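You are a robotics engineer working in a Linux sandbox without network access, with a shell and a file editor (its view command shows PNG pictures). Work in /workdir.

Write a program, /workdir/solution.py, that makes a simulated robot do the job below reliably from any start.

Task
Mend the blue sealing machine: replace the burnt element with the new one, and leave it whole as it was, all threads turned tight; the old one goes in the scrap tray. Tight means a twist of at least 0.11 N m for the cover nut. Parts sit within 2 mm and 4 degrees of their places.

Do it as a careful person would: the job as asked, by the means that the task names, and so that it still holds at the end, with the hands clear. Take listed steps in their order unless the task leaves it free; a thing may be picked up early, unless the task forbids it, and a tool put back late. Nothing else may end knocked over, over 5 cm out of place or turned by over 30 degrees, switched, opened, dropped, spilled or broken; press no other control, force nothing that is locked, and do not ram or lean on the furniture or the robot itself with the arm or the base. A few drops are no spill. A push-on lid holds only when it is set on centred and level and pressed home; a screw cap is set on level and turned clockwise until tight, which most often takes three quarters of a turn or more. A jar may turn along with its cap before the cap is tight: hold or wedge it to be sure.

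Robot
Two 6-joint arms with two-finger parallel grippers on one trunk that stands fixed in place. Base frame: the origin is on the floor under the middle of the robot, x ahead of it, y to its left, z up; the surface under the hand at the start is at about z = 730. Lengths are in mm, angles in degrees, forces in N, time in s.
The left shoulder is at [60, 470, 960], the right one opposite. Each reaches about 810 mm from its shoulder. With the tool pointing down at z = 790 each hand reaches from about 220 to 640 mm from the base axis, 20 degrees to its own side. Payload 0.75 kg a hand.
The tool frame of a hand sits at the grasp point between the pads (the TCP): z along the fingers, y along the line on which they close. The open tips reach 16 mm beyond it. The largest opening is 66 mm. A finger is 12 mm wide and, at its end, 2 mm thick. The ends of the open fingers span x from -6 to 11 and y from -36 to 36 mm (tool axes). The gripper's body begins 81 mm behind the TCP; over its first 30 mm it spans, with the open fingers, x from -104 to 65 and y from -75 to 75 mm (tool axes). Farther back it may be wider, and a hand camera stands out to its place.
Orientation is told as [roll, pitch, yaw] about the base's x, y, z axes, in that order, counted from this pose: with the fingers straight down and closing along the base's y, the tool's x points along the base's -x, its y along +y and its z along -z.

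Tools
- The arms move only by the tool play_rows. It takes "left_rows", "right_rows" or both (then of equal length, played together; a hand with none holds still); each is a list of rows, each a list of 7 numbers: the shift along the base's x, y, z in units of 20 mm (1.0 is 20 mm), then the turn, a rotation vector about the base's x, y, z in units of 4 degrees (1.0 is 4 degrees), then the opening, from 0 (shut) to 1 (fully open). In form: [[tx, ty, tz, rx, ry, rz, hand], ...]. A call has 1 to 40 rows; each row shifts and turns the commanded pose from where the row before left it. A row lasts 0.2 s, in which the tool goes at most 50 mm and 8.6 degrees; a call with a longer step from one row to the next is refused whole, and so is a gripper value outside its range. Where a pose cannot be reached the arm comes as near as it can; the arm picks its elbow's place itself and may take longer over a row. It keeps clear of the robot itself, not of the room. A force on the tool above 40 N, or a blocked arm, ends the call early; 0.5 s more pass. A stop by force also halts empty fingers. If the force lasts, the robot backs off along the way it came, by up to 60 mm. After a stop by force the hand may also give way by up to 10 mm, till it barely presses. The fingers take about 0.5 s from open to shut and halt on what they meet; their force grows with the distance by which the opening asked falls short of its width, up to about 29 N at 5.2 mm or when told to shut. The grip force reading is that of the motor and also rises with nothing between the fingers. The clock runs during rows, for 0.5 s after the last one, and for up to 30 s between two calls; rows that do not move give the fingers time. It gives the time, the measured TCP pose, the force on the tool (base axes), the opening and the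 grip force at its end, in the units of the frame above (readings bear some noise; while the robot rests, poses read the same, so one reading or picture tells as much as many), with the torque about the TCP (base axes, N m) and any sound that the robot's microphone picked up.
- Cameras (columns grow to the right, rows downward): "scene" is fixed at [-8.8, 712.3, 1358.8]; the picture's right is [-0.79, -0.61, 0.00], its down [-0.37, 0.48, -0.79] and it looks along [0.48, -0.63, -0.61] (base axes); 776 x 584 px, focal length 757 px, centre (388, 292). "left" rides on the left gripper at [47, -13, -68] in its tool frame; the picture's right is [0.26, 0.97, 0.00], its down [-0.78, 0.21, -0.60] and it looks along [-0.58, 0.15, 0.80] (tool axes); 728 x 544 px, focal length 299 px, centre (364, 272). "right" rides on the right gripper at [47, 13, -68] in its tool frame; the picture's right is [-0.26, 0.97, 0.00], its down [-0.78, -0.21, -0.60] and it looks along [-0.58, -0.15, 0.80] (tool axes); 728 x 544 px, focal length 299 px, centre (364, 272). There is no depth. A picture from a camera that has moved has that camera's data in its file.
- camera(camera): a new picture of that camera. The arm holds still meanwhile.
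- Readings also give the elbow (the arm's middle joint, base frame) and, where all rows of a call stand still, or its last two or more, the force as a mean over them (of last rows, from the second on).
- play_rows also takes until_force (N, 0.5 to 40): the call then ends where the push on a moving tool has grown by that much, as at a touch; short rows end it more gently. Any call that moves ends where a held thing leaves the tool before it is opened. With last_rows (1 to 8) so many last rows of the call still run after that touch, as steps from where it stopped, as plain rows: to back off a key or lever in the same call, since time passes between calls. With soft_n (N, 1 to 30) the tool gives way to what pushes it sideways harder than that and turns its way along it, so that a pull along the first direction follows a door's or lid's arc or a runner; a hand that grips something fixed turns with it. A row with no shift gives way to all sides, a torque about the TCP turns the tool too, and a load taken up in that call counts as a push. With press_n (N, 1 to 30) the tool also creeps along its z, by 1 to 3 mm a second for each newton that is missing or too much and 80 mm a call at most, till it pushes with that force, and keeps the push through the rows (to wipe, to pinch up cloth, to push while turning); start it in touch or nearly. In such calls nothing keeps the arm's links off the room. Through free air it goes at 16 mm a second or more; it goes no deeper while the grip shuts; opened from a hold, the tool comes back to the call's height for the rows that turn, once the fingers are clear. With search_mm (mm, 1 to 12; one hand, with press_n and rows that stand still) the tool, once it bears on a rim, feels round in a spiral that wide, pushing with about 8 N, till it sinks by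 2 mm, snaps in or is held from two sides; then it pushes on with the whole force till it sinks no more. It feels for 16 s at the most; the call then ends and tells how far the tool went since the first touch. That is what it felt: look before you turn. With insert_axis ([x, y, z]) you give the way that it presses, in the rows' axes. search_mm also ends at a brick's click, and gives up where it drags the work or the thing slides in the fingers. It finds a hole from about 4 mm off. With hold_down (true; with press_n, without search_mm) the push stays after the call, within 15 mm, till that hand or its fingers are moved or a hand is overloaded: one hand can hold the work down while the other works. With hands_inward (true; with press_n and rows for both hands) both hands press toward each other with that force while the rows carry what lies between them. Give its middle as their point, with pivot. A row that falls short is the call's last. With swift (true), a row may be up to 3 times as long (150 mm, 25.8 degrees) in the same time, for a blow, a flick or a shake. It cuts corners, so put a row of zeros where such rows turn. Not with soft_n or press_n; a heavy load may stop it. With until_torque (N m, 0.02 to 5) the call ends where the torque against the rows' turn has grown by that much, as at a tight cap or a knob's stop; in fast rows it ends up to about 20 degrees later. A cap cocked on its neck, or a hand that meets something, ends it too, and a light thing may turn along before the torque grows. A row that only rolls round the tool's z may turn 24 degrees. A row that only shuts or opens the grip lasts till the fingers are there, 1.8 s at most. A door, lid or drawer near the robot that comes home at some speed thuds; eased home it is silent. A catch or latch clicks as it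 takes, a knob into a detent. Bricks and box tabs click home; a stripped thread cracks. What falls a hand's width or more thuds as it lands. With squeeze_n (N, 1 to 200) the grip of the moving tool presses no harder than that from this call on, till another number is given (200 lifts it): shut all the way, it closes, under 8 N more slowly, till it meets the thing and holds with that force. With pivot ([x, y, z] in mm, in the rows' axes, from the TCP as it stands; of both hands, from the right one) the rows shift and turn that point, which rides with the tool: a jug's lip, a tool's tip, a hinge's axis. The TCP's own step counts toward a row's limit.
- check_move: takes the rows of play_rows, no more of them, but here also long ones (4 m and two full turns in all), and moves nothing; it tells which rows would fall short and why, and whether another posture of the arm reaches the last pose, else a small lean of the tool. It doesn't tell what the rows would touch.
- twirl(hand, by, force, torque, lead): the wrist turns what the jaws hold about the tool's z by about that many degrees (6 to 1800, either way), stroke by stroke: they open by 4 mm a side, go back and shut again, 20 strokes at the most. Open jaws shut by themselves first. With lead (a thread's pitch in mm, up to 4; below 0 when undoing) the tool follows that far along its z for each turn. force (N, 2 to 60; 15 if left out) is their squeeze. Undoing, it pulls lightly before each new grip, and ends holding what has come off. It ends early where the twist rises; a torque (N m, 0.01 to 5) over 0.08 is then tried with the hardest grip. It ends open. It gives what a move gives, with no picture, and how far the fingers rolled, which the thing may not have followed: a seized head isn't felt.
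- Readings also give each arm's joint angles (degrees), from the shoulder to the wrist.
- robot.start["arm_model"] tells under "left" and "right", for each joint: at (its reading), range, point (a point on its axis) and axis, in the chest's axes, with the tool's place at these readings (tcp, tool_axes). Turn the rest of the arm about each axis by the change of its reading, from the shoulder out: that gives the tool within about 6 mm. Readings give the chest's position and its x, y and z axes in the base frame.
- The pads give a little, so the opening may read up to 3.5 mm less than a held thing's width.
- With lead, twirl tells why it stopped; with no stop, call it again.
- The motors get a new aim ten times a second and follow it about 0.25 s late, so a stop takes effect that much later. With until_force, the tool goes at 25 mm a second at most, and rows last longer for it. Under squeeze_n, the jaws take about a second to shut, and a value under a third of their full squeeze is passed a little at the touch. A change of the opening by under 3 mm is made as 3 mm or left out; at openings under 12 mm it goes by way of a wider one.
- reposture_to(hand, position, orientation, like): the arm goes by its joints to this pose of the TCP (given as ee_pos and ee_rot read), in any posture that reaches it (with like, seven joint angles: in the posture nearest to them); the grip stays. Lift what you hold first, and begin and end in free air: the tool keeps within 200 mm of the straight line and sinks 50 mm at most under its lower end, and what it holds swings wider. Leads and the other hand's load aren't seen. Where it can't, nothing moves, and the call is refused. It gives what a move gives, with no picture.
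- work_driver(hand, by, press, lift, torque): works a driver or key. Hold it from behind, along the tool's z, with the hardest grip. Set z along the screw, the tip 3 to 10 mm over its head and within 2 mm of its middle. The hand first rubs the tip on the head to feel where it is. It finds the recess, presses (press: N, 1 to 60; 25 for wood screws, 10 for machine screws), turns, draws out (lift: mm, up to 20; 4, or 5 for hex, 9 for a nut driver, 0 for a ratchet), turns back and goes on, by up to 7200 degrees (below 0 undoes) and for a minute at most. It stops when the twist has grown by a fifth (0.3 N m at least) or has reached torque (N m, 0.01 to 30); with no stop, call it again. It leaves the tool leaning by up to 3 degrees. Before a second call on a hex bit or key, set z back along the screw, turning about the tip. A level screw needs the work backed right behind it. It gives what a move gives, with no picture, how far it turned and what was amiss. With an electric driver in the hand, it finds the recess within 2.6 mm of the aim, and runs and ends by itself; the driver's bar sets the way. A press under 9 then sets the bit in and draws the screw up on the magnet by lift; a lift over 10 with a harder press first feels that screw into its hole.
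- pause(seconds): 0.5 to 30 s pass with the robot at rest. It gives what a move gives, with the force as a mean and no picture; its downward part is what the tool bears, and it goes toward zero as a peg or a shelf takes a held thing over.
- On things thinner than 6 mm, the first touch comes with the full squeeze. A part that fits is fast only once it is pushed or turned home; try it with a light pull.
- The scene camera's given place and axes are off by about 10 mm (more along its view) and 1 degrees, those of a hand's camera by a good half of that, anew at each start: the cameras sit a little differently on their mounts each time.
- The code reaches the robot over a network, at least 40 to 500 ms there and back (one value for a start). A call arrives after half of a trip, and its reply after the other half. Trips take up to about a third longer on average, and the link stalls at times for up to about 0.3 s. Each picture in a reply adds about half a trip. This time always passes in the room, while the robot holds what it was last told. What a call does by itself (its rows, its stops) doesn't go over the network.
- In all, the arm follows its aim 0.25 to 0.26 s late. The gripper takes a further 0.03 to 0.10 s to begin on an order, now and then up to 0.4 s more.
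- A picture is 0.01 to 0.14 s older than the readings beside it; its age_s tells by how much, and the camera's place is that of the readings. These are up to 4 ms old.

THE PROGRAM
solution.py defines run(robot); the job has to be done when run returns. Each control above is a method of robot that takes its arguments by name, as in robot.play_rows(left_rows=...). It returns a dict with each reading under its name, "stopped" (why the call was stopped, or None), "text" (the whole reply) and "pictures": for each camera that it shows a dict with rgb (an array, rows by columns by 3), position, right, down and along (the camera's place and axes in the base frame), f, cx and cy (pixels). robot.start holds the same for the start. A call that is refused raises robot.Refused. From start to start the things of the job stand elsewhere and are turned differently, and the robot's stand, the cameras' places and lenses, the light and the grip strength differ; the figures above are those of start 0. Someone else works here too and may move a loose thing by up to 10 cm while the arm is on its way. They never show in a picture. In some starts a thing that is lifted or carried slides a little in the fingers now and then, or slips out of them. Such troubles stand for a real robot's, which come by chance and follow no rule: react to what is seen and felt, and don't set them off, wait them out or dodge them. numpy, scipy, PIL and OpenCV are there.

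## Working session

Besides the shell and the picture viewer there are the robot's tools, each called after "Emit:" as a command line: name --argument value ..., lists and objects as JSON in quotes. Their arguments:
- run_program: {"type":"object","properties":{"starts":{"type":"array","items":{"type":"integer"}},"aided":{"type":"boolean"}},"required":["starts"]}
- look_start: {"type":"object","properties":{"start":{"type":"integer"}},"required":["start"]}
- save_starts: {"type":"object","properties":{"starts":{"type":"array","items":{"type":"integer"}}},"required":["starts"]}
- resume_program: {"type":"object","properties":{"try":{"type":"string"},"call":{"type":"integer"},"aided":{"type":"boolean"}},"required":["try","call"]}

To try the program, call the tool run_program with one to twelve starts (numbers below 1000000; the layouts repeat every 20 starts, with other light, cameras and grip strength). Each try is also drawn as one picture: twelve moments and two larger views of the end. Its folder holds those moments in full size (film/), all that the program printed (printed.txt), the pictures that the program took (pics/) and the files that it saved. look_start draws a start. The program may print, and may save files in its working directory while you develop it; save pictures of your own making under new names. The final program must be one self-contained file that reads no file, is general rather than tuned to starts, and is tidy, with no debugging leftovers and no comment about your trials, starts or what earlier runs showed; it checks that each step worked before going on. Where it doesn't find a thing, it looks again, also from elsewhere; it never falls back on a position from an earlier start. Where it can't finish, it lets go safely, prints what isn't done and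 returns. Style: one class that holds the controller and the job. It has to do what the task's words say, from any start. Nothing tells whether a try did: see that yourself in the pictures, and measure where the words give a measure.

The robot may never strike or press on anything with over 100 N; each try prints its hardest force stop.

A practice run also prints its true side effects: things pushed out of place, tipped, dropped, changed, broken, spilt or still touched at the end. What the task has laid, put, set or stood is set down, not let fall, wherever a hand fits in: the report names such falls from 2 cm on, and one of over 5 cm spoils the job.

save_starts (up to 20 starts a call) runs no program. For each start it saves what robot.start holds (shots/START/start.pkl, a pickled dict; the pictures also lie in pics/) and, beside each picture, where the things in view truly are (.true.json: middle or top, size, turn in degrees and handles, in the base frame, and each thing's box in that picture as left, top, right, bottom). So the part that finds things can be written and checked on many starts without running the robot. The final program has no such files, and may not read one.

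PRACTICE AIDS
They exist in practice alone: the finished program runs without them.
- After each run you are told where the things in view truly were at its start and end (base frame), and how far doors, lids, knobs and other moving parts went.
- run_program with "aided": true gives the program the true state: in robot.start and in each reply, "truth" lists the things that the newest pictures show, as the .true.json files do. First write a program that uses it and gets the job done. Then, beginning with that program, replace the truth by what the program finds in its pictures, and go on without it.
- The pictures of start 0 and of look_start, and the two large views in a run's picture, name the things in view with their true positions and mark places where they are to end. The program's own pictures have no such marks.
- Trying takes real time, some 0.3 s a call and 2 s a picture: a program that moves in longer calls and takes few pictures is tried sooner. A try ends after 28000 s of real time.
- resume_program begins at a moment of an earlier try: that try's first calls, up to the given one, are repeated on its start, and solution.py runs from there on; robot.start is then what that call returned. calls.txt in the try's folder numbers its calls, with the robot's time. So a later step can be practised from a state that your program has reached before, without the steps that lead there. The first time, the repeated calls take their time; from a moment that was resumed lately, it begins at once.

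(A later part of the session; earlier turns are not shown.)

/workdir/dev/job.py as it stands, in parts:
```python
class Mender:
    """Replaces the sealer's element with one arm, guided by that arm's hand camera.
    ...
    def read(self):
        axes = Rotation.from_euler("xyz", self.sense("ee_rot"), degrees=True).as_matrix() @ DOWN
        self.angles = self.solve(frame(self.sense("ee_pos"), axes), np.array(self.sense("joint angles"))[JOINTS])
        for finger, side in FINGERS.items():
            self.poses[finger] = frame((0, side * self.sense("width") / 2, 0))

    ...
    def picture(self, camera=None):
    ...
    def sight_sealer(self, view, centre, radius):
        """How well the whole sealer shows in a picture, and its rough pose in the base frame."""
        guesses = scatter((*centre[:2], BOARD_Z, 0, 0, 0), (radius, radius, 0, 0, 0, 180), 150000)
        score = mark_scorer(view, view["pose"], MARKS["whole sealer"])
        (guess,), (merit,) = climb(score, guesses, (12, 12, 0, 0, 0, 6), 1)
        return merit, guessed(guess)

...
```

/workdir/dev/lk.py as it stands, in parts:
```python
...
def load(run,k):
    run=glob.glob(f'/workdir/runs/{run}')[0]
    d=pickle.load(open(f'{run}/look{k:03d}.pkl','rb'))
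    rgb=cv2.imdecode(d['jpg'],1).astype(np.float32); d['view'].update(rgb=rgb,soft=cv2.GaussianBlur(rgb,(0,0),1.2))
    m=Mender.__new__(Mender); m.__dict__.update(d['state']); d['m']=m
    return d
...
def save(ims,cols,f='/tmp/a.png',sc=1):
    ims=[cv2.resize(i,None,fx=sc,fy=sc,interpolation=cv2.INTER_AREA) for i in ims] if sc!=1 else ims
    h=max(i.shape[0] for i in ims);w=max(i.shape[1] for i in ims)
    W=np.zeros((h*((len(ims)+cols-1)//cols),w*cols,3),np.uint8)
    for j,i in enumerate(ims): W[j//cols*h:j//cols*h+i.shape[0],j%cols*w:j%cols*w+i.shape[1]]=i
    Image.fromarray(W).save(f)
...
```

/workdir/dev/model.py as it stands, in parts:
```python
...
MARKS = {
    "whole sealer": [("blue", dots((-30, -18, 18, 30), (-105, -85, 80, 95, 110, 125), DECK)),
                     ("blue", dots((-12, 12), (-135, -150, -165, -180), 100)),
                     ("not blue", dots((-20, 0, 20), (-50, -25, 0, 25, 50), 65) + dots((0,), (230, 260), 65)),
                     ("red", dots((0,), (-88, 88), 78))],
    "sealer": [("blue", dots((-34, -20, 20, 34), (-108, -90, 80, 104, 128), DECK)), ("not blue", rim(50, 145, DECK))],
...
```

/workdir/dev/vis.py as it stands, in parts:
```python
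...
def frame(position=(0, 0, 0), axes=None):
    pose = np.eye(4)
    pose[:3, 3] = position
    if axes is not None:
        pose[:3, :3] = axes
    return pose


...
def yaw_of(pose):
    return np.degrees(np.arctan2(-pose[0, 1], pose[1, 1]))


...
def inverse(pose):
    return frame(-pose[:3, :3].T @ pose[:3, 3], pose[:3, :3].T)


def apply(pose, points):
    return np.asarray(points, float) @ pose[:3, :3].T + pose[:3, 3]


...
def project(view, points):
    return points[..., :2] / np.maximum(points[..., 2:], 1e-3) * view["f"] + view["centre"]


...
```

```bash
cd /workdir; sed -n 1,420p dev/job.py
```

```text
class Mender:
    """Replaces the sealer's element with one arm, guided by that arm's hand camera.

    Poses form a tree: each body has a pose in its carrier, which is the board, the sealer or the tool.
    A lost part has no carrier; its pose tells where on the board it was last.
    """

    def __init__(self, robot):
        self.robot = robot
        self.now = dict(robot.start)
        self.hand = None
        self.opening = 66.0
        self.replies = ""
        self.todo = list(STEPS)
        self.rooms = {}
        self.absent = set()
        self.offsets = np.zeros(6)
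        self.gains = np.ones(3, np.float32)
        self.level = np.eye(4)
        self.poses = {"board": np.eye(4), "sealer": np.eye(4)}
        self.carriers = {"sealer": "board", "camera": "tool", **dict.fromkeys(FINGERS, "tool")}
        for name in (*NUTS, *CAPS, "cover", OLD):
            self.poses[name], self.carriers[name] = HOMES[name], "sealer"

    # ---- where things are ----

    def layout(self, steps=None):
        """The poses of the tool and of all bodies in the board's frame, each after its trial step."""
        steps = steps or {}
        local = {name: pose @ nudge(steps[name]) if name in steps else pose for name, pose in self.poses.items()}
        tool = self.forward(self.angles + self.offsets + steps.get("joints", 0))[0]
        placed = {"board": np.eye(4), "tool": inverse(local["board"]) @ tool}
        for name, carrier in self.carriers.items():
            placed[name] = placed[carrier] @ local[name]
        return placed

    def where(self, name):
        return self.layout()[name]

    def attach(self, name, carrier, pose=None):
        pose = self.where(name) if pose is None else pose
        self.poses[name], self.carriers[name] = inverse(self.where(carrier)) @ pose, carrier

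    def lose(self, name):
        self.poses[name] = self.where(name)
        del self.carriers[name]

    def bodies(self):
        return [name for name in self.carriers if name != "camera"]

    def holding(self):
        return next((name for name in HOMES if self.carriers.get(name) == "tool"), None)

    def over(self, point, yaw=0.0):
        """The tool pointing down at a point of the sealer's frame."""
        return self.where("sealer") @ upright(point, yaw)

    def off_home(self, name):
        """How far a part is from its place on the sealer."""
        return (inverse(self.where("sealer")) @ self.where(name))[:3, 3] - HOMES[name][:3, 3]

    def lies(self, name):
        """Whether a part lies flat on the bare board."""
        return abs(self.where(name)[2, 3]) < 3 and tilt_of(self.where(name)) < 3

    def standing(self, but):
        """The solid shapes on the board with their poses, but for those of one body."""
        layout = self.layout()
        return [(shape, layout[name]) for name in self.bodies() if name != but and self.carriers[name] != "tool"
                for shape in SHAPES[kind(name)] if shape["hides"]]

    def ground(self, places, but=None, margin=0.0):
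        """The height of what stands on the board at places, or within a margin of them."""
        heights = np.zeros(places.shape[:-1])
        for shape, pose in self.standing(but):
            axes = turn((0, 0, yaw_of(pose)))
            corners, turned = apply(pose, shape["corners"]) @ axes, places[..., :2] @ axes[:2, :2]
            within = (turned > corners.min(0)[:2] - margin) & (turned < corners.max(0)[:2] + margin)
            heights = np.maximum(heights, within.all(-1) * corners[:, 2].max())
        return heights

    def clearance(self, pose, name):
        """The least distance between other things and the hand when it comes to a pose to grip a part."""
        points = apply(pose, hand_points(GRIPS[kind(name)][2]))
        return min((apply(inverse(place), points) @ shape["planes"][:, :3].T + shape["planes"][:, 3]).max(1).min()
                   for shape, place in self.standing(name))

    def safe_height(self, route):
        """The least height of the tool at which the hand and its load pass over everything along a route."""
        held = self.holding()
        points = np.vstack([hand_points(66)[::3], hand_points(20)[::3]])
        if held:
            points = np.vstack([points, apply(self.poses[held], rim(*half_size(held), 0))])
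        poses = [between(a, b, share) for a, b in zip(route, route[1:]) for share in np.linspace(0, 1, 25)]
        places = np.array([apply(raised(pose, -pose[2, 3]), points) for pose in poses])
        return max((self.ground(places, margin=15) - places[..., 2]).max() + 15, TRAVEL_Z)

    # ---- the arm ----

    def use_hand(self, hand):
        self.hand, self.spin = hand, 1 if hand == "left" else -1
        model = self.robot.start["arm_model"][hand]
        chest = np.array(self.robot.start["chest position"])
        self.rest = np.array(model["at"])[JOINTS]
        self.ranges = np.array(model["range"])[JOINTS]
        self.pivots = np.array(model["point"])[JOINTS] + chest
        self.axes = unit(np.array(model["axis"])[JOINTS])
        self.home = frame(model["tcp"] + chest, Rotation.from_matrix(np.array(model["tool_axes"]).T).as_matrix())
        mount = Rotation.from_euler("ZYX", (90 - 14.85 * self.spin, 0, -36.62), degrees=True)
        self.poses["camera"] = frame((47.5, -12.5 * self.spin, -68), mount.as_matrix())
        self.read()
        self.aim, self.lag = self.angles + SAG, STILL

    def forward(self, angles):
        """The tool's pose in the base frame at these joint angles, and the joints' axes and pivots."""
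        pose, axes, pivots = np.eye(4), [], []
        for axis, pivot, rotation in zip(self.axes, self.pivots, turn(self.axes * (angles - self.rest)[:, None])):
            axes.append(pose[:3, :3] @ axis)
            pivots.append(apply(pose, pivot))
            pose = pose @ frame(pivot - rotation @ pivot, rotation)
        return pose @ self.home, np.array(axes), np.array(pivots)

    def jacobian(self, angles):
        pose, axes, pivots = self.forward(angles)
        return np.vstack([np.radians(np.cross(axes, pose[:3, 3] - pivots).T), axes.T])

    def solve(self, pose, angles):
        for _ in range(60):
            change = np.linalg.solve(self.jacobian(angles), gap(self.forward(angles)[0], pose))
            angles = angles + change * min(1, 15 / max(np.abs(change).max(), 1e-9))
            if np.abs(change).max() < 1e-4:
                return angles
        raise RuntimeError("a pose is out of reach")

    def angles_for(self, pose, near):
        """The joint readings at which the tool truly has this pose on the board."""
        angles = self.solve(self.poses["board"] @ pose, near + self.offsets) - self.offsets
        return angles - WRIST * 360 * np.round(angles[5] / 360)

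    def radius(self, places):
        """Level distance of places on the board from the shoulder."""
        return np.linalg.norm(places[..., :2] - apply(inverse(self.poses["board"]), self.pivots[0])[:2], axis=-1)

    def within_reach(self, pose):
        shoulder = apply(inverse(self.poses["board"]), self.pivots[0])
        radius = self.radius(pose[:3, 3])
        return frame((pose[:3, 3] - shoulder) * (1, 1, 0) * (np.clip(radius, *REACH) / radius - 1)) @ pose

    def sense(self, reading):
        return self.now[f"{self.hand}_{reading}"]

    def read(self):
        axes = Rotation.from_euler("xyz", self.sense("ee_rot"), degrees=True).as_matrix() @ DOWN
        self.angles = self.solve(frame(self.sense("ee_pos"), axes), np.array(self.sense("joint angles"))[JOINTS])
        for finger, side in FINGERS.items():
            self.poses[finger] = frame((0, side * self.sense("width") / 2, 0))

    def steer(self, aims, rest=2, **options):
        """Commands these joint angles, a row each; tells why the robot stopped, if it did."""
        poses = [self.forward(aim)[0] for aim in [self.aim, *aims]]
        steps = [gap(a, b) for a, b in zip(poses, poses[1:])] + [STILL] * rest
        rows = [[*(step / (20, 20, 20, 4, 4, 4)).tolist(), self.opening / 66] for step in steps]
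        bias, self.aim = self.aim - self.angles - self.lag, [self.aim, *aims][-1]
        for first in range(0, len(rows), 40):
            self.now.update(self.robot.play_rows(**{self.hand + "_rows": rows[first:first + 40]}, **options))
            self.replies += self.now["text"]
            self.read()
            if self.now["stopped"]:
                self.aim, bias = self.angles, SAG
                break
        self.lag = np.clip(self.aim - self.angles - bias, -FRICTION, FRICTION)
        return self.now["stopped"]

    def follow(self, path, **options):
        """Drives the joints along a path, leading each one by its dead band."""
        bias, lag, aims = self.aim - self.angles - self.lag, self.lag, []
        for last, angles in zip([self.angles, *path], path):
            change = angles - last
            lag = lag + (np.sign(change) * FRICTION - lag) * np.minimum(np.abs(change) / 0.06, 1)
            aims.append(angles + bias + lag)
        stopped = self.steer(aims, **options)
        if not stopped:
            self.lag = np.clip(lag + path[-1] - self.angles, -FRICTION, FRICTION)
        return stopped

    def path_through(self, poses, pace):
        """Joint angles for straight moves of the tool through poses, at most about pace mm a row."""
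        path, start = [self.angles], self.where("tool")
        for pose in poses:
            first = end = path[-1]
            for share in (0.25, 0.5, 0.75, 1.0):
                end = self.angles_for(between(start, pose, share), end)
            if abs(end[5]) > 172:
                end[5] = np.sign(end[5]) * 172
            step = gap(start, pose)
            swing = abs(end[0] - first[0]) + abs(end[5] - first[5]) + np.linalg.norm(step[3:5])
            count = int(np.ceil(1.4 * max(np.linalg.norm(step[:3]) / pace, swing / 6.5, 0.1)))
            for t in np.arange(1, count + 1) / count:
                share = t - np.sin(2 * np.pi * t) / (4 * np.pi)
                angles = self.angles_for(between(start, pose, share), path[-1])
                path.append(np.r_[angles[:5], first[5] + share * (end[5] - first[5])])
            start = pose
        return path[1:]

    def move(self, *poses, pace=25.0):
        """A move through free air."""
        stopped = self.follow(self.path_through(poses, pace))
        self.aim = self.angles + SAG + np.clip(self.aim - self.angles - SAG, -FRICTION - 0.2, FRICTION + 0.2)
        if stopped:
            raise RuntimeError(f"a move was {stopped}")
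        if np.linalg.norm(gap(self.where("tool"), poses[-1])[:3]) > 30:
            raise RuntimeError("a move fell short")

    def reach(self, pose, pace=3.0, **options):
        """A move that may meet something: the soft joints then press by what is left of the way."""
        return self.follow(self.path_through([pose], pace), **options)

    def press(self, force):
        """Leads the joints so that the tool pushes down with about this force; 0 lets it rest."""
        lead = self.jacobian(self.angles)[2] * -force * np.degrees(1) ** 2 / 1000 / STIFFNESS
        self.steer([self.angles + SAG + lead])
        self.lag = np.clip(self.aim - self.angles - SAG, -FRICTION, FRICTION)

    def roll(self, by, pace=22.0, **options):
        """Turns the wrist alone; above 0 is anticlockwise from above."""
        count = int(np.ceil(abs(by) / pace))
        return self.steer([self.aim + WRIST * self.spin * by * (k + 1) / count for k in range(count)], **options)

    def settle(self, pose, within=(1, 1, 1), tries=4):
        """Moves again and again until the tool is at a pose, to within so many mm along its own axes."""
        for _ in range(tries):
            miss = gap(np.eye(4), inverse(pose) @ self.where("tool"))
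            if (np.abs(miss) < (*within, 0.8, 0.8, 0.8)).all():
                return
            self.move(pose)

    def travel(self, pose, opening=None):
        """Goes up, across by the lowest clear route, and down to a pose."""
        start = self.where("tool")
        if np.linalg.norm(gap(start, pose) * (1, 1, 0, 1, 1, 1)) < 12 and opening is None:
            return self.move(pose)
        corners = [self.within_reach(frame((a[0, 3], b[1, 3], 0), between(start, pose, 0.5)[:3, :3]))
                   for a, b in ((start, pose), (pose, start))]
        route = min([[start, pose], *([start, corner, pose] for corner in corners)], key=self.safe_height)
        height = self.safe_height(route)
        route = [raised(stop, max(height - stop[2, 3], 0)) for stop in route]
        if opening is not None and opening != self.opening:
            if start[2, 3] < height - 15:
                self.move(route[0])
            self.opening = opening
        self.move(*route, pose)

    def grip(self, opening, squeeze=None):
        self.opening = opening
        self.steer([], rest=3, **({"squeeze_n": squeeze} if squeeze else {}))

    # ---- seeing ----

    def picture(self, camera=None):
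        camera = camera or self.hand
        picture = self.robot.camera(camera=camera)["pictures"][camera]
        axes = Rotation.from_matrix(np.array([picture[key] for key in ("right", "down", "along")]).T).as_matrix()
        rgb = picture["rgb"].astype(np.float32) * self.gains
        return {"rgb": rgb, "soft": cv2.GaussianBlur(rgb, (0, 0), 1.2), "pose": frame(picture["position"], axes),
                "f": picture["f"], "centre": np.array([picture["cx"], picture["cy"]]) - 0.5,
                "size": np.array(rgb.shape[1::-1])}

    def owner(self, name, doubts):
        """The doubted pose that a body's outline tells about, if any."""
        if name in doubts:
            return name
        if name in FINGERS:
            return "camera" if "camera" in doubts else None
        return "sealer" if self.carriers[name] == "sealer" and "sealer" in doubts else None

    def shapes(self, name, wanted):
        """A body's shapes; those whose outlines are not wanted, or are covered, only hide others."""
        mounted = {part for part, carrier in self.carriers.items() if carrier == "sealer"}
        if name != "sealer" and name not in mounted:
            mounted = set()
        return [shape if wanted and not mounted.intersection(shape["under"]) else {**shape, "colour": None}
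                for shape in SHAPES[kind(name)]]

    def fit_view(self, view, doubts, covariance=None, reaches=(6, 4, 3)):
        """Steps for the doubted poses that fit a hand picture, their covariance, and the outlines expected and found."""
        names = self.bodies()
        owners = [self.owner(name, doubts) for name in names]
        bodies = [self.shapes(name, owner) for name, owner in zip(names, owners)]

        def poses(x, which=names):
            layout = self.layout(dict(zip(doubts, x.reshape(-1, 6))))
            back = inverse(layout["camera"])
            return [back @ layout[name] for name in which]

        start = np.zeros((len(doubts), 6))
        for index, name in enumerate(doubts):
            if name in names:
                placed = poses(start)
                scene = [(shape, pose) for body, pose in zip(bodies, placed) for shape in body]
                own = [(shape, pose) for body, pose, owner in zip(bodies, placed, owners) if owner == name
                       for shape in body if shape["colour"]]
                start[index] = best_step(view, own, scene, placed[names.index(name)], doubts[name])
        if covariance is None:
            covariance = np.diag(np.maximum(np.ravel(list(doubts.values())), 1e-3) ** 2)
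        x, covariance, expected, found = fit(view, bodies, poses, start.ravel(), covariance, reaches)
        return dict(zip(doubts, x.reshape(-1, 6))), covariance, dict(zip(doubts, zip(expected, found)))

    def look(self, name="sealer", doubt=None, view=None):
        """Corrects the pose of a body from a hand picture, and tells whether that body shows.

        The sealer's pose is corrected with it, unless the body lies apart on the board.
        Bodies that should show and do not are noted as absent.
        """
        usual = HELD if self.carriers[name] == "tool" else ASKEW if tilt_of(self.poses[name]) > 2 else LOOSE
        doubts = {"board": LEVEL, "sealer": SLID, name: doubt or usual.get(kind(name), LOOSE[kind(name)])}
        self.poses["board"] = self.level
        steps, _, outlines = self.fit_view(view or self.picture(), doubts)
        bodies = {name} if self.carriers[name] == "board" else {name, "sealer"}
        shown = {body for body in bodies if share_found(*outlines[body]) > 0.45}
        self.absent = {body for body in bodies - shown if outlines[body][0].sum() > 12}
        if outlines["sealer"][1].sum() < 50:
            shown.discard("sealer")
        for body in shown | ({"board"} if shown else set()):
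            self.poses[body] = self.poses[body] @ nudge(steps[body])
        return name in shown

    def best_fit(self, name, carrier, poses, doubt, view):
        """Fits a body to a picture from each of some poses; gives the best share of outline and that pose."""
        kept, results = (dict(self.poses), dict(self.carriers)), [(0.0, None)]
        for pose in poses:
            self.poses[name], self.carriers[name] = pose, carrier
            for scale, reaches in ((1, (14, 10, 6, 4)), (0.5, (6, 4, 3))):
                steps, _, outlines = self.fit_view(view, {name: np.array(doubt) * scale}, reaches=reaches)
                self.poses[name] = self.poses[name] @ nudge(steps[name])
            results.append((share_found(*outlines[name]), self.poses[name]))
        self.poses, self.carriers = kept
        return max(results, key=lambda result: result[0])

    def scorer(self, view, marks):
        layout = self.layout()
        screens = [(shape, inverse(layout["camera"]) @ layout[name]) for name in self.bodies()
                   if self.carriers[name] == "tool" for shape in SHAPES[kind(name)] if shape["hides"]]
        return mark_scorer(view, layout["camera"], marks, screens)

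    def spot(self, name, view, centre, radius):
        """Seeks a loose thing round a place, by its colours and then its outline; gives that share and its pose."""
        colours, layout = self.scorer(view, MARKS[kind(name)]), self.layout()

        def score(guesses):
            allowed = (self.radius(guesses) < REACH[1] + 60) & (guesses[:, 2] > -3)
            if TWINS.get(name) in layout:
                allowed &= np.linalg.norm(guesses[:, :3] - layout[TWINS[name]][:3, 3], axis=1) > 12
            return colours(guesses) * allowed

        yaw, swing = (yaw_of(layout[name]), 45) if name == "sealer" else (0, 0 if kind(name) in ROUND else 90)
        guesses = scatter((*centre[:2], 0, 0, 0, yaw), (radius, radius, 0, 0, 0, swing), int(radius * 400))
        if name in HOMES:
            guesses[:, 2] = self.ground(guesses, name)
        doubt = np.array(FALLEN[kind(name)])
        strides = [doubt * (1, 1, 0, 0, 0, 1), *([doubt] if kind(name) in ASKEW else [])]
        poses = [guessed(guess) for stride in strides for guess, merit in zip(*climb(score, guesses, stride, 3))
                 if merit > 0.55]
        share, pose = self.best_fit(name, "board", poses, doubt, view)
        if share and tilt_of(pose) < 3:
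            pose, floor = flat(pose[:3, 3], yaw_of(pose)), self.ground(pose[:3, 3], name) if name in HOMES else 0
            if pose[2, 3] < floor + 5 and floor < 10:
                pose[2, 3] = floor
        return share, pose

    def view_from(self, place, height, yaw=0.0):
        """A picture from above a place on the board; empty fingers are opened for it."""
        pose = self.within_reach(flat((*place[:2], 0), yaw_of(self.where("sealer")) + yaw) @ upright((10, 0, 0)))
        self.travel(raised(pose, max(height, self.safe_height([pose, pose]))), None if self.holding() else 66.0)
        return self.picture()

    def lookouts(self):
        return apply(self.where("sealer"), [(x, y, 0) for x, y in LOOKOUTS])

    def confirm(self, name, pose):
        """Looks closely at where a loose thing should be, and takes its pose if it is there or near."""
        height = 190 if name == "tray" else max(TRAVEL_Z, pose[2, 3] + 120)
        view = self.view_from(pose[:3, 3], height, 0 if self.radius(pose[:3, 3]) > REACH[0] - 30 else 90 * self.spin)
        if name in self.carriers and self.look(name, view=view):
            return True
        share, pose = self.spot(name, view, pose[:3, 3], 60)
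        if share > 0.55:
            self.attach(name, "board", pose)
        return share > 0.55 and self.look(name, view=view)

    def locate(self, name):
        """Finds a loose thing: where it was, else round there, else anywhere on the board."""
        stands = [(place, 0) for place in self.lookouts()]
        if name in self.poses:
            last = self.where(name) if name in self.carriers else self.poses[name]
            if self.confirm(name, last):
                return
            stands[:0] = [(last[:3, 3], yaw) for yaw in (0, 110, -110)]
        for place, yaw in stands:
            view = self.view_from(place, 220, yaw)
            share, pose = self.spot(name, view, self.where("tool")[:3, 3], 260)
            if share > 0.4 and self.confirm(name, pose):
                return
        raise RuntimeError(f"the {name} was not found")

    def find_room(self, name):
        """A bare place on the board where a part can be set down and taken up again."""
        half, yaw = half_size(name), yaw_of(self.where("sealer"))
        x, y = half + (10, 10) if name == "cover" else (22, 26)
        marks = [("wood", dots(np.linspace(-x, x, 9), np.linspace(-y, y, 13), 0))]
        lookouts = self.lookouts()[1 if name == "cover" else 0:]
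        for lookout in lookouts[self.radius(lookouts) < REACH[1]]:
            view = self.view_from(lookout, 220)
            self.look(view=view)
            rooms = scatter((*lookout, 0, 0, yaw), (150, 150, 0, 0, 0, 0), 10000)
            rooms = rooms[(self.radius(rooms) > REACH[0]) & (self.radius(rooms) < REACH[1])]
            rooms = rooms[self.scorer(view, marks)(rooms) > 0.93]
            edges = rooms[:, None, :3] + apply(flat((0, 0, 0), yaw), rim(*half, 0))
            rooms = rooms[self.ground(edges, name, 22).max(1) == 0]
```

```bash
cd /workdir; sed -n 420,840p dev/job.py
```

```text
            rooms = rooms[self.ground(edges, name, 22).max(1) == 0]
            for room in rooms[np.argsort(np.linalg.norm(rooms[:, :3] - lookout, axis=1))]:
                if self.clearance(self.grasps(name, guessed(room))[0], name) > 8:
                    return guessed(room)
        raise RuntimeError(f"there is no room for the {name}")

    def sight_sealer(self, view, centre, radius):
        """How well the whole sealer shows in a picture, and its rough pose in the base frame."""
        guesses = scatter((*centre[:2], BOARD_Z, 0, 0, 0), (radius, radius, 0, 0, 0, 180), 150000)
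        score = mark_scorer(view, view["pose"], MARKS["whole sealer"])
        (guess,), (merit,) = climb(score, guesses, (12, 12, 0, 0, 0, 6), 1)
        return merit, guessed(guess)

    def calibrate(self, _):
        """Finds the sealer, and learns the joints' offsets and the camera's mount from several looks at it."""
        self.offsets, self.poses["cover"] = np.zeros(6), HOMES["cover"]
        for camera in ("scene", "left", "right"):
            merit, self.poses["board"] = self.sight_sealer(self.picture(camera), (400, 0), 400)
            if merit > 0.7:
                break
        else:
            raise RuntimeError("the sealer was not found")
        hand, idle = ("left", "right") if self.poses["board"][1, 3] > 0 else ("right", "left")
        self.use_hand(idle)
        self.move(inverse(self.poses["board"]) @ upright((330, 470 * self.spin, 1040)))
        self.use_hand(hand)
        self.move(upright((0, 0, 210), 0 if abs(yaw_of(self.poses["board"])) < 90 else 180))
        view = self.picture()
        self.poses["board"] = self.sight_sealer(view, self.poses["board"][:3, 3], 150)[1]
        tool = inverse(self.poses["camera"])
        fingers = [(SHAPES[finger][0], tool @ self.poses[finger]) for finger in FINGERS]
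        step = best_step(view, fingers, [], tool, (4, 4, 8, 0, 0, 0))
        self.poses["camera"] = nudge(-step) @ self.poses["camera"]
        doubts = {"joints": (1.5, 1.5, 1.5, 3, 3, 3), "camera": (4, 4, 6, 0.4, 0.4, 0.4),
                  "board": (25, 25, 5, 0.3, 0.3, 5), "cover": (0.7, 0.7, 0, 0, 0, 0.4), "sealer": STILL}
        covariance = np.diag(np.maximum(np.ravel(list(doubts.values())), 1e-3) ** 2)
        reaches = (30, 24, 16, 10, 6, 4, 3)
        for stand in (None, (0, 0, 150, 0, 66), (0, -20, 150, 80, 30), (-10, 0, 150, 170, 50), (0, 40, 140, -90, 20),
                      (-50, 110, 160, -40, 66), (-50, -90, 160, 20, 40), (0, 0, 130, 0, 66)):
            if stand:
                before, self.opening = self.angles, stand[4]
                self.move(upright(stand[:3], stand[3]))
                covariance[:6, :6] += np.eye(6) * (0.02 + 0.006 * np.abs(self.angles - before)[:5].max()) ** 2
                view, reaches = self.picture(), (16, 10, 6, 4, 3, 3)
            steps, covariance, outlines = self.fit_view(view, doubts, covariance, reaches)
            if share_found(*outlines["sealer"]) < 0.3:
                raise RuntimeError("the sealer is not where it was seen")
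            self.offsets = self.offsets + steps.pop("joints")
            for name, step in steps.items():
                self.poses[name] = self.poses[name] @ nudge(step)
            if not stand:
                beside = apply(inverse(self.where("camera")), dots((-70, -60, 80, 90), range(-60, 160, 10), 0))
                wood = np.median(pixels_at(view["soft"], project(view, beside)[None])[0], axis=0)
                self.gains = (WOOD / wood / np.mean(WOOD / wood)).astype(np.float32)
        self.level = self.poses["board"]

    # ---- handling parts ----

    def grasps(self, name, pose):
        """The tool poses that grip a part lying at this pose, the handiest first."""
        point = GRIPS[kind(name)][0]
        if kind(name) in ROUND:
            yaw = yaw_of(self.where("sealer"))
            return [upright(apply(pose, point), yaw + extra) for extra in (0, -90, 90, -45, 45, 180)]
        first = 0 if abs(yaw_of(inverse(self.where("sealer")) @ pose)) < 90 else 180
        return [pose @ flat((0, 0, 0), first + extra) @ upright(point, -90) for extra in (0, 180)]

    def best_grasp(self, name, pose):
        """Which grasp to use: the first that has room and keeps the joints off their stops."""
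        def merit(grasp):
            angles = self.angles_for(grasp, self.angles * (1 - WRIST))
            free = (angles > self.ranges[:, 0] + 3).all() and (angles < self.ranges[:, 1] - 3).all()
            return min(self.clearance(grasp, name), 2.5) + 100 * (free and abs(angles[5]) < 165)
        return int(np.argmax([merit(grasp) for grasp in self.grasps(name, pose)]))

    def approach(self, name):
        """Brings the open fingers round a part, looking again and again on the way."""
        guide = "sealer" if self.carriers[name] == "sealer" else name
        self.locate(guide)
        which = self.best_grasp(name, self.where(name))
        self.travel(backed(self.grasps(name, self.where(name))[which], 25), GRIPS[kind(name)][2])
        for height in (14, 0, None):
            self.look(guide)
            if guide in self.absent:
                raise RuntimeError(f"the {guide} is not where it was")
            grasp = self.grasps(name, self.where(name))[which]
            if height == 0 and kind(name) in STRIPS and grasp[2, 3] < TIP + 5:
                self.reach(grasp)
                self.press(4)
            elif height is not None:
                self.settle(backed(grasp, height), (1, 1, 1.5 if height else 1), tries=3)

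    def pick(self, name):
        self.approach(name)
        pose, width = self.where(name), GRIPS[kind(name)][1]
        self.grip(0, 200)
        if not width - 3.5 < self.sense("width") < width + 1.5:
            self.lose(name)
            raise RuntimeError(f"the fingers missed the {name}")
        tool, carrier = self.where("tool"), self.carriers[name]
        self.attach(name, "tool", pose @ flat((0, 0, 0), yaw_of(inverse(pose) @ tool) + 90 * (kind(name) not in ROUND)))
        self.poses[name][1, 3] = 0
        self.follow(self.path_through([raised(tool, height) for height in (4, 9, 16)], 3))
        self.check_hold()
        if name in NUTS and carrier == "sealer":
            self.look()
        if "sealer" in self.absent or gap(tool, self.where("tool"))[2] < 4:
            self.reach(tool)
            self.release(name, carrier, pose)
            raise RuntimeError(f"the {name} does not come free")

    def dropped(self):
        """Tells whether the held part has left the fingers; it is then lost."""
        name = self.holding()
        if name and self.sense("width") < GRIPS[kind(name)][1] - 4:
            self.lose(name)
            self.poses[name][2, 3] = self.ground(self.poses[name][:3, 3])
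            return True
        return False

    def check_hold(self):
        if self.dropped():
            raise RuntimeError("a part slipped out of the fingers")

    def look_in_hand(self, name):
        """Sees how the held part sits in the fingers, also if it has slid or swung."""
        self.check_hold()
        view = self.picture()
        if not self.look(name, view=view):
            ways = (0,) if kind(name) in ROUND else (0, -12, 12, -24, 24)
            poses = [frame((slide, 0, TIP), turn((0, swing, 0))) @ frame((0, 0, -TIP)) @ self.poses[name]
                     for slide in ways for swing in ways]
            share, pose = self.best_fit(name, "tool", poses, SLIPPED[kind(name)], view)
            if share > 0.55:
                self.poses[name] = pose
                self.look(name, view=view)

    def carrying(self, name, pose):
        """The tool pose that brings the held part to a pose."""
        return pose @ inverse(self.poses[name])

    def put(self, name):
        """Sets the held part down in its room."""
        room = self.rooms[name]
        self.travel(raised(self.carrying(name, room), 18))
        self.look_in_hand(name)
        tool = self.carrying(name, room)
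        tool = raised(tool, max(room[2, 3] + TIP - tool[2, 3], 0))
        self.settle(raised(tool, 6), (2, 2, 1.5), tries=2)
        self.check_hold()
        self.reach(raised(tool, -2))
        self.release(name, "board", room)

    def release(self, name, carrier, pose):
        self.press(0)
        self.grip(GRIPS[kind(name)][2])
        self.attach(name, carrier, pose)
        self.move(raised(self.where("tool"), 22), pace=8)

    def seat_pose(self, name, height, shift=(0, 0)):
        """The tool pose that holds a part over its place on the sealer, its underside at a height."""
        yaw = -90 if name == CAPS[1] else 0
        return self.carrying(name, self.where("sealer") @ flat((*(HOMES[name][:2, 3] + shift), height), yaw))

    def insert(self, name):
        """Sets the held part on its pins: a light touch, then nudges until they slip into its holes."""
        entry, seat = SEATS[kind(name)]

        def height():
            return self.off_home(name)[2] + HOMES[name][2, 3]

        self.travel(self.seat_pose(name, entry + 12))
        for attempt in range(10):
            self.look_in_hand(name)
            if "sealer" in self.absent:
                raise RuntimeError("the sealer is not where it was")
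            shift = apply(flat((0, 0, 0), 137.5 * attempt), (0.7 * np.sqrt(attempt), 0, 0))[:2]
            self.settle(self.seat_pose(name, entry + 3, shift), (1.3, 1.3, 2.5), tries=3)
            self.reach(self.seat_pose(name, entry - 4, shift), pace=2)
            for _ in range(6):
                self.check_hold()
                if height() < entry - 3.2:
                    self.reach(self.seat_pose(name, seat - 1.5, self.off_home(name)[:2]), pace=2)
                    if height() < seat + 2:
                        return
                else:
                    self.reach(self.seat_pose(name, height() - 1.2, shift), pace=2)
            self.press(0)
            self.move(raised(self.where("tool"), entry + 9 - height()), pace=3)
        raise RuntimeError(f"the {name} does not go on")

    # ---- the nuts ----

    def rise(self, nut):
        return self.off_home(nut)[2]

    def on_stud(self, nut):
        return np.linalg.norm(self.off_home(nut)[:2]) < 3 and abs(self.rise(nut)) < THREAD + 4

    def nut_grasp(self, nut, yaw=0.0, deep=False):
        """The tool round a nut on its stud: clear of the cover's ridge, or deep with the nut amid the pads."""
        tips = PLATE + 8 if deep else max(RIDGE_TOP + 1.3, PLATE + self.rise(nut) + 7)
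        return self.over((*HOMES[nut][:2, 3], tips + TIP), yaw) @ frame((-2.3 if deep else -1.0, 0, 0))

    def off_axis(self, nut):
        return np.linalg.norm(gap(self.where("tool"), self.where(nut))[:2])

    def wrist_for(self, pose):
        return self.angles_for(pose, self.angles * (1 - WRIST))[5]

    def straddle(self, nut, pose):
        """Brings the open fingers round a nut: from above, unless they are there already."""
        swing = self.spin * (self.wrist_for(pose) - self.angles[5])
        if abs(swing) > 95:
            self.roll(swing)
        if self.off_axis(nut) > 3 and gap(pose, self.where("tool"))[2] > 8:
            self.settle(raised(pose, self.where(nut)[2, 3] + 21 + TIP - pose[2, 3]), (2, 1.5, 2))
        self.settle(pose, (1.1, 1.5, 1), tries=6)

    def let_nut_go(self, nut, opening):
        """Opens the fingers; if they have crept off the nut's axis, lifts them clear of it."""
        self.press(0)
        self.grip(opening)
        if self.off_axis(nut) > 4.5:
            self.move(raised(self.where("tool"), 18), pace=8)

    def see_nut(self, nut):
        """Looks at a nut between the open fingers, and so at how high it stands."""
        self.poses[nut] = raised(HOMES[nut], self.rise(nut))
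        self.roll(self.spin * (self.wrist_for(self.nut_grasp(nut)) - self.angles[5]))
        if self.look(nut, (0, 0.5, 1, 0, 0, 0)):
            return
        self.locate("sealer")
        self.travel(raised(self.nut_grasp(nut), 15), 30.0)
        if not self.look(nut, (0, 0.5, 3, 0, 0, 0)):
            self.lose(nut)
            raise RuntimeError(f"the {nut} is not on its stud")

    def stroke(self, nut, by, behind):
        """Spins a free nut. The grip is light, so that the sealer is not dragged, but firmer if the nut is behind."""
        yaw = -self.spin * self.wrist_for(self.nut_grasp(nut)) - by / 2
        self.straddle(nut, self.nut_grasp(nut, yaw))
        self.grip(0, 8 + 5 * float(np.clip(behind - 1, 0, 2)))
        self.press(5.5)
        self.roll(by)
        self.let_nut_go(nut, 30.0)
        self.see_nut(nut)

    def wrench(self, nut, by, pace, **options):
        """Turns a nut a little with the hardest grip; tells whether the torque stopped it."""
        self.straddle(nut, self.nut_grasp(nut, -by / 2, deep=True))
        self.grip(0, 200)
        if self.sense("width") < GRIPS["nut"][1] - 3.5:
            raise RuntimeError(f"the fingers missed the {nut}")
        self.press(0)
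        stopped = self.roll(by, pace, **options)
        self.let_nut_go(nut, 27.0)
        return "torque" in (stopped or "")

    def go_to_nut(self, nut):
        self.locate("sealer")
        self.travel(raised(self.nut_grasp(nut), 15), 30.0)
        self.see_nut(nut)

    def unscrew(self, nut):
        self.attach(nut, "sealer")
        self.go_to_nut(nut)
        spun = self.rise(nut) - 0.6
        if spun < 1:
            self.wrench(nut, 70, 6)
            self.move(self.nut_grasp(nut))
            self.grip(30.0)
            spun = 0
        for _ in range(12):
            self.stroke(nut, STROKE, spun - self.rise(nut))
            spun += 0.9 * PITCH
            if spun > THREAD and self.rise(nut) > THREAD - (0.7 if spun > THREAD + 1 else 0):
                return
        raise RuntimeError(f"the {nut} does not come loose")

    def tighten(self, nut):
        """Spins a nut down to just above its seat, then turns it till the torque rises and the pads slip."""
        if self.on_stud(nut) and (self.carriers[nut] == "sealer" or self.rise(nut) < THREAD - 1.5):
            self.attach(nut, "sealer")
            self.go_to_nut(nut)
        else:
            self.pick(nut)
            self.insert(nut)
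            self.let_nut_go(nut, 30.0)
            self.attach(nut, "sealer", self.where("sealer") @ raised(HOMES[nut], THREAD))
            self.see_nut(nut)
        expected = self.rise(nut)
        while self.rise(nut) > 1.3:
            if expected < -4:
                self.lose(nut)
                raise RuntimeError(f"the {nut} does not go down")
            self.stroke(nut, -min(STROKE, 360 * (self.rise(nut) - 0.8) / PITCH), self.rise(nut) - max(expected, 1))
            expected -= 0.9 * PITCH
        self.grip(27.0)
        if not any(self.wrench(nut, -80, 3, until_torque=TIGHT) for _ in range(9)):
            raise RuntimeError(f"the {nut} does not get tight")
        for _ in range(2):
            self.wrench(nut, -24, 1)
        self.move(raised(self.where("tool"), 20), pace=8)
        self.check_home(nut)

    # ---- the job ----

    def check_home(self, name):
        """Looks from above whether a part sits in its place."""
        self.attach(name, "sealer", self.where("sealer") @ HOMES[name])
        place = apply(self.where("sealer"), HOMES[name][:3, 3] * (0, 0.5, 0))
        for yaw in (0, -45):
            if self.look(name, SEATED[kind(name)], self.view_from(place, TRAVEL_Z, yaw)):
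                if abs(self.off_home(name)[2]) < 2:
                    return
        self.lose(name)
        raise RuntimeError(f"the {name} does not sit in its place")

    def park(self, name):
        """Takes a part off the sealer and sets it down on the board."""
        if not self.lies(name):
            self.rooms[name] = self.find_room(name)
            if name in NUTS and self.on_stud(name):
                self.unscrew(name)
            self.pick(name)
            self.put(name)
            if not self.look(name):
                self.locate(name)
        if not self.lies(name):
            raise RuntimeError(f"the {name} does not lie on the board")

    def in_tray(self, name):
        self.locate("tray")
        self.rooms[name] = self.where("tray") @ frame((0, 0, 4))
        if self.carriers[name] == "board":
            self.locate(name)
        ends = apply(inverse(self.where("tray")) @ self.where(name), dots((0,), (-98, 98), 0))
        return (np.abs(ends) < (36, 125, 9)).all()

    def scrap(self, name):
        if not self.in_tray(name):
            self.pick(name)
            self.in_tray(name)
            self.put(name)
            if not self.in_tray(name):
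                raise RuntimeError(f"the {name} is not in the tray")

    def fit(self, name):
        """Takes a part up and sets it on its pins; a cap is pressed till it snaps."""
        if name == "cover" and self.lies(name):
            self.travel(self.over((0, 20, 135), -90), 66.0)
            if not self.look():
                self.locate("sealer")
        if name == NEW:
            self.rooms.setdefault(name, self.where(name))
        self.pick(name)
        self.replies = ""
        self.insert(name)
        for force in (14, 20, 26) if name in CAPS else ():
            self.press(force)
            if "snap" in self.replies:
                break
        self.release(name, "sealer", self.where("sealer") @ HOMES[name])
        self.check_home(name)
        if name in CAPS and "snap" not in self.replies:
            raise RuntimeError(f"the {name} did not snap on")

    def inspect(self, name):
        self.scrap(OLD)
        self.locate(name)
        view = self.picture()
        for part in (*NUTS, *CAPS, "cover"):
            if not self.look(part, SEATED[kind(part)], view):
                self.check_home(part)

    def recover(self):
        """After a mishap: lifts the hand clear, sets down what it holds and finds what is lost."""
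        if not self.hand:
            return
        self.dropped()
        self.press(0)
        if not self.holding() and self.opening == 0:
            self.grip(min(self.sense("width") + 8, 66))
        tool = self.where("tool")
        self.reach(raised(tool, max(TRAVEL_Z - tool[2, 3], 0)), pace=10)
        if not self.dropped() and self.holding():
            self.put(self.holding())
        for name in HOMES:
            if name in self.poses and name not in self.carriers:
                self.locate(name)

    def attempt(self, action, *arguments):
        """Does something; gives what went wrong, if anything."""
        try:
            action(*arguments)
        except (RuntimeError, ValueError, self.robot.Refused) as mishap:
            return str(mishap)
        return None

    def run(self):
        mishaps = []
        while self.todo and len(mishaps) < 6:
            step, name = self.todo[0]
            mishap = (mishaps and self.attempt(self.recover)) or self.attempt(getattr(self, step), name)
            if mishap:
                mishaps.append(mishap)
            else:
                mishaps, self.todo = [], self.todo[1:]
        if self.todo:
            self.attempt(self.recover)
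            print(f"Stopped because {mishaps[-1]}. Not done:", "; ".join(" ".join(step) for step in self.todo))
        else:
            self.attempt(self.travel, self.over((-20, 0, 240)))
            print("The sealer is mended.")
```

```bash
cd /workdir; cat dev/debug.py dev/lk.py dev/m0.py dev/build.sh; cat /tmp/t2.py; ls /tmp/*.py
```

```text
import os as _os
import pickle as _pickle
import traceback as _traceback
from PIL import Image as _Image
np.set_printoptions(precision=2, suppress=True, linewidth=200)
_log = None


def log(*a):
    global _log
    _log = _log or open("log.txt", "w", buffering=1)
    print(*a, file=_log)


class Counted:
    def __init__(self, robot, calls=0):
        self._robot, self.calls, self.start, self.Refused = robot, calls, robot.start, robot.Refused
        self.truth = {}

    def __getattr__(self, name):
        def call(**k):
            self.calls += 1
            reply = getattr(self._robot, name)(**k)
            if reply.get("truth"):
                self.truth = reply["truth"]
            skip = ("stops so far", "t:", "left_", "right_", "chest", "left joints", "right joints")
            text = " | ".join(l for l in reply["text"].split("\n") if l.strip() and not l.startswith(skip))
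            if text and name != "camera":
                log(f"   [{self.calls}] {text[:300]}")
            return reply
        return call


def draw(view, bodies, placed, scale=2):
    image = cv2.resize(view["rgb"], None, fx=scale, fy=scale, interpolation=cv2.INTER_CUBIC).clip(0, 255).astype(np.uint8)
    scene = [(s, p) for b, p in zip(bodies, placed) for s in b]
    for shape, pose in scene:
        if shape["colour"]:
            for p in outline(view, shape, pose, scene)[1]:
                cv2.circle(image, tuple(np.rint(((p + .5) * scale - .5) * 16).astype(int)), 10, (0, 255, 0), -1, cv2.LINE_AA, 4)
    return image


class Dev(Mender):
    shots = 0
    trace = False

    def __init__(self, robot, state=None):
        if state is None:
            super().__init__(Counted(robot))
        else:
            d = _pickle.load(open("/workdir/runs/" + state + ".pkl", "rb"))
            self.__dict__.update(d["state"])
            self.robot = Counted(robot, d.get("calls", 0))
            Dev.shots = d.get("shots", 0)
            self.__dict__.setdefault("rooms", {})
            self.__dict__.setdefault("absent", set())
            self.ranges = np.array(robot.start["arm_model"][self.hand]["range"])[JOINTS] if "arm_model" in robot.start else np.array([[-175, 175], [-104, 70], [2, 178], [-175, 175], [-105, 126], [-175, 175]])
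            self.todo = [t for t in self.todo if not (t[0] == "fit" and t[1] in NUTS)]

    def truth(self, name):
        return [t["centre"] + [t["yaw"], t["tilt"]] for t in self.robot.truth if name in t["name"] and "yaw" in t and "centre" in t]

    def say(self, tag=""):
        tool = self.where("tool")
        rel = inverse(self.where("sealer")) @ tool
        log(f"{tag} [{self.robot.calls}] t={self.now['t']} p={rel[:3, 3]} yaw={yaw_of(rel):.1f} tilt={np.degrees(rel[:2, 2])} F={self.sense('contact_force')} M={self.sense('moment')} w={self.sense('width')} g={self.sense('gripper_force')} lag={self.aim - self.angles - SAG}")

    def steer(self, aims, rest=2, **options):
        stopped = super().steer(aims, rest, **options)
        if "sealer" in self.poses and hasattr(self, "angles"):
            self.say("      .")
        return stopped

    def state(self):
        state = {k: v for k, v in self.__dict__.items() if k not in ("robot", "now", "replies")}
        state["replies"] = ""
        state["now"] = {k: v for k, v in self.now.items() if k not in ("pictures", "truth")}
        return state

    def dump(self, name, **more):
        _pickle.dump({"state": self.state(), "calls": self.robot.calls, "shots": Dev.shots, **more}, open(name + ".pkl", "wb"))

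    def checkpoint(self, name):
        self.dump(name)
        log("== checkpoint", name, self.robot.calls, self.now["t"])

    def keep(self, view, **more):
        Dev.shots += 1
        slim = {k: v for k, v in view.items() if k not in ("rgb", "soft")}
        jpg = cv2.imencode(".jpg", view["rgb"].clip(0, 255).astype(np.uint8), [cv2.IMWRITE_JPEG_QUALITY, 96, cv2.IMWRITE_JPEG_SAMPLING_FACTOR, cv2.IMWRITE_JPEG_SAMPLING_FACTOR_444])[1]
        self.dump(f"look{Dev.shots:03d}", view=slim, jpg=jpg, truth=self.robot.truth, **more)

    quiet = False

    def fit_view(self, view, doubts, covariance=None, reaches=(6, 4, 3)):
        steps, covariance, outlines = super().fit_view(view, doubts, covariance, reaches)
        if not Dev.quiet:
            layout = self.layout(steps)
            self.keep(view, doubts=doubts, x=np.ravel(list(steps.values())), placed=[inverse(layout["camera"]) @ layout[n] for n in self.bodies()])
            log(f"look {Dev.shots} [{self.robot.calls}]", " ".join(f"{n}:{share_found(*outlines[n]):.2f}/{outlines[n][0].sum():.0f}{s[np.array(doubts[n]) > 0]}" for n, s in steps.items()))
        return steps, covariance, outlines

    def best_fit(self, name, carrier, poses, doubt, view):
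        Dev.quiet = True
        best = super().best_fit(name, carrier, poses, doubt, view)
        Dev.quiet = False
        pose = best[1] if best[1] is None else self.where(carrier) @ best[1]
        self.keep(view, spot=(name, (best[0], pose)))
        log(f"spot {Dev.shots} [{self.robot.calls}] {name} in {carrier} of {len(poses)} {best[0]:.2f}", pose is not None and f"{pose[:3, 3]} yaw {yaw_of(pose):.1f} tilt {tilt_of(pose):.1f}")
        return best

    def sight_sealer(self, *a):
        r = super().sight_sealer(*a)
        log("sight", r[0], r[1][:3, 3], yaw_of(r[1]))
        return r

    def truths(self):
        short = {"new element": "new", "non-stick cover": "cover", "terminal cap": "cap", "cover nut": "nut", "burnt element": "old", "blue sealing machine": "sealer", "scrap tray": "tray"}
        return " ".join(f"{short[t['name']]}({','.join(str(int(v)) for v in t['centre'])};{t['yaw']:.0f};{t['tilt']:.0f})" for t in self.robot.truth if t["name"] in short and "yaw" in t and "centre" in t)

    def attempt(self, action, *arguments):
        def wrapped(*a):
            try:
                action(*a)
            except Exception as mishap:
                self.mishaps = getattr(self, "mishaps", 0) + 1
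                log("== MISHAP", action.__name__, a, repr(mishap), " <- ".join(f.name for f in _traceback.extract_tb(mishap.__traceback__)[::-1]))
                log("   truth", self.truths())
                print(f"mishap t={self.now['t']:.0f} call {self.robot.calls}", action.__name__, *[x for x in a if isinstance(x, str)], str(mishap)[:90])
                self.checkpoint(f"mishap{self.mishaps}")
                raise
        result = super().attempt(wrapped, *arguments)
        if not result and self.todo and action.__name__ == self.todo[0][0]:
            log("   truth", self.truths())
            todo, self.todo = self.todo, self.todo[1:]
            self.checkpoint("_".join(todo[0]).replace(" ", ""))
            self.todo = todo
        return result

    def see_nut(self, nut):
        super().see_nut(nut)
        log(f"   rise {self.rise(nut):.2f}", self.truth("cover nut"), self.truth("blue"))

    def wrench(self, nut, by, pace, **options):
        result = super().wrench(nut, by, pace, **options)
        log("   wrench", by, result, apply(inverse(self.where("tool")), self.where(nut)[:3, 3]))
        return result
# offline helper: load looks, redraw, refit
import sys, pickle, glob
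for _f in ('vis','model','job','debug'): exec(open(f'/workdir/dev/{_f}.py').read())
from PIL import Image
def log(*a): print(*a)
def load(run,k):
    run=glob.glob(f'/workdir/runs/{run}')[0]
    d=pickle.load(open(f'{run}/look{k:03d}.pkl','rb'))
    rgb=cv2.imdecode(d['jpg'],1).astype(np.float32); d['view'].update(rgb=rgb,soft=cv2.GaussianBlur(rgb,(0,0),1.2))
    m=Mender.__new__(Mender); m.__dict__.update(d['state']); d['m']=m
    return d
def render(d,scale=1):
    m=d['m']
    if 'spot' in d:
        name,(score,pose)=d['spot']
        im=draw(d['view'],[SHAPES[kind(name)]],[inverse(m.where('camera'))@pose],scale) if pose is not None else draw(d['view'],[],[],scale)
    else:
        im=draw(d['view'],[m.shapes(n,m.owner(n,d['doubts'])) for n in m.bodies()],d['placed'],scale)
    cv2.putText(im,str(d['shots']),(8,im.shape[0]-10),0,.8,(255,255,0),2)
    return im
def save(ims,cols,f='/tmp/a.png',sc=1):
    ims=[cv2.resize(i,None,fx=sc,fy=sc,interpolation=cv2.INTER_AREA) for i in ims] if sc!=1 else ims
    h=max(i.shape[0] for i in ims);w=max(i.shape[1] for i in ims)
    W=np.zeros((h*((len(ims)+cols-1)//cols),w*cols,3),np.uint8)
    for j,i in enumerate(ims): W[j//cols*h:j//cols*h+i.shape[0],j%cols*w:j%cols*w+i.shape[1]]=i
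    Image.fromarray(W).save(f)
if __name__=='__main__':
    # lk.py cols scale [crop=x0,y0,x1,y1] run:k,k,k ...
    cols,sc=int(sys.argv[1]),float(sys.argv[2]); ims=[]; crop=None
    for a in sys.argv[3:]:
        if a.startswith('crop='): crop=list(map(int,a[5:].split(','))); continue
        run,ks=a.split(':')
        for k in ks.split(','):
            s=max(1,int(np.ceil(sc))); d=load(run,int(k)); im=render(d,s)
            if crop: im=im[crop[1]*s:crop[3]*s,crop[0]*s:crop[2]*s].copy(); cv2.putText(im,k,(8,im.shape[0]-10),0,.8,(255,255,0),2)
            ims.append(im)
    save(ims,cols,sc=sc/s)


def run(robot):
    Dev(robot).run()
#!/bin/bash
# build.sh main.py : solution.py = library + debug wrapper + main
cd /workdir; cat dev/vis.py dev/model.py dev/job.py dev/debug.py $1 > solution.py; python3 -m py_compile solution.py
exec(open('/workdir/dev/lk.py').read().split("if __name__")[0])
import glob,os,json,time
ims=[]
def test(run,k,name,radius=260,show=True):
    d=load(run,k); m=d['m']; m.absent=set()
    was=m.where(name) if name in m.carriers else np.eye(4)
    if name in HOMES and name in m.carriers: m.lose(name)
    t0=time.time(); s,p=m.spot(name,d['view'],m.where('tool')[:3,3],radius)
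    print(run,k,name,f'{s:.2f}',p is not None and f"{p[:3,3]} yaw {yaw_of(p):.1f} tilt {tilt_of(p):.1f}",'was',was[:3,3],f'{time.time()-t0:.1f}s')
    d['spot']=(name,(s,p)); 
    if show: ims.append(render(d))
if __name__=='__main__':
    for k in (102,103,105,113,138): test('030_start8',k,'cover')
    for k in (100,101,111,110): test('031_start30',k,'cover')
    save(ims,3,sc=.7)
/tmp/b.py
/tmp/col.py
/tmp/lagfit.py
/tmp/nutfit.py
/tmp/prof.py
/tmp/t.py
/tmp/t1.py
/tmp/t2.py
/tmp/t3.py
```

```bash
cd /workdir; cat /tmp/t3.py; ls shots | head -30; ls shots/0; nproc; ls runs | tail -12
```

```text
import pickle,collections,numpy as np
np.set_printoptions(precision=2,suppress=True,linewidth=200)
R=pickle.load(open('/tmp/R.pkl','rb'))
G=collections.defaultdict(list)
for r in R:
    for n in {r['name'],'sealer'}:
        e,f=r['s'][n]
        if n=='sealer' and r['name']!='sealer':
            if r['carrier']=='board' or (r['carrier']=='tool' and r['todo'][0]!='fit'): continue
            key=('sealer with',r['name'].split()[0],r['carrier'])
        else: key=(n.split()[0],r['carrier'])
        G[key].append((f.sum()/max(e.sum(),1e-9),f[0]/max(e[0],1e-9),f[1]/max(e[1],1e-9),e.sum(),e[0],e[1],r['run'],r['k']))
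for k,v in sorted(G.items()):
    a=np.array([x[:6] for x in v]); print(k,len(v),'min',a.min(0),'p10',np.percentile(a,10,axis=0)[:3],'med',np.median(a,0), 'worst y',sorted(v,key=lambda x:x[2])[0][6:])
for r in R:
    if np.abs(r['dx']).max()>0.8: print(r['run'],r['k'],r['name'],r['carrier'],np.abs(r['dx']).max(1))
print()
for r in R:
    if r['carrier']=='tool' and r['name'] in ('cover','new element') or (r['name']=='cover' and r['s']['cover'][1][1]/r['s']['cover'][0][1]<0.7): e,f=r['s'][r['name']]; print(r['run'],r['k'],r['name'],r['carrier'],e,f/e, r['dx'][-1])
0
1
10
11
12
13
14
15
16
17
18
19
2
3
4
5
6
7
8
9
pics
start.pkl
2
026_start7
027_start7
028_start7
029_start12
030_start1
030_start8
031_start22
031_start24
031_start27
031_start30
031_start33
031_start35
```

```bash
cd /workdir; cat > /tmp/t4.py <<'EOF'
exec(open('/workdir/dev/lk.py').read().split("if __name__")[0])
import json,time
def mkview(picture):
    axes = Rotation.from_matrix(np.array([picture[key] for key in ("right", "down", "along")]).T).as_matrix()
    rgb = picture["rgb"].astype(np.float32)
    return {"rgb": rgb, "soft": cv2.GaussianBlur(rgb, (0, 0), 1.2), "pose": frame(picture["position"], axes),
            "f": picture["f"], "centre": np.array([picture["cx"], picture["cy"]]) - 0.5, "size": np.array(rgb.shape[1::-1])}
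m=Mender.__new__(Mender)
ims=[]
for s in map(int,sys.argv[2].split(',')) if len(sys.argv)>2 else range(20):
    st=pickle.load(open(f'/workdir/shots/{s}/start.pkl','rb'))
    tr=[t for t in json.load(open(glob.glob(f'/workdir/shots/{s}/pics/*scene*.true.json')[0])) if 'blue' in t['name']] if 0 else None
    out=[]
    for cam in sys.argv[1].split(','):
        v=mkview(st['pictures'][cam]); t0=time.time()
        merit,p=m.sight_sealer(v,(400,0),400)
        out.append(f"{cam} {merit:.2f} {p[:2,3].round()} yaw {yaw_of(p):.0f} {time.time()-t0:.1f}s")
        im=v['rgb'].clip(0,255).astype(np.uint8).copy()
        for c,pts in MARKS['whole sealer']:
            for q in project(v,apply(inverse(v['pose'])@p,pts)): cv2.circle(im,tuple(np.rint(q).astype(int).clip(-9999,9999).tolist()),1,{'blue':(0,255,255),'not blue':(255,255,0),'red':(255,0,255)}.get(c,(0,255,0)),-1)
        ims.append(im)
    print(s,' | '.join(out))
save(ims[:6],2)
EOF
python3 /tmp/t4.py scene 7,0,8,10
```

```text
7 scene 0.91 [ 415. -156.] yaw -180 0.7s
0 scene 1.00 [381. 186.] yaw 0 0.7s
8 scene 0.99 [ 435. -205.] yaw -1 0.7s
10 scene 0.99 [ 445. -171.] yaw 1 0.7s
```

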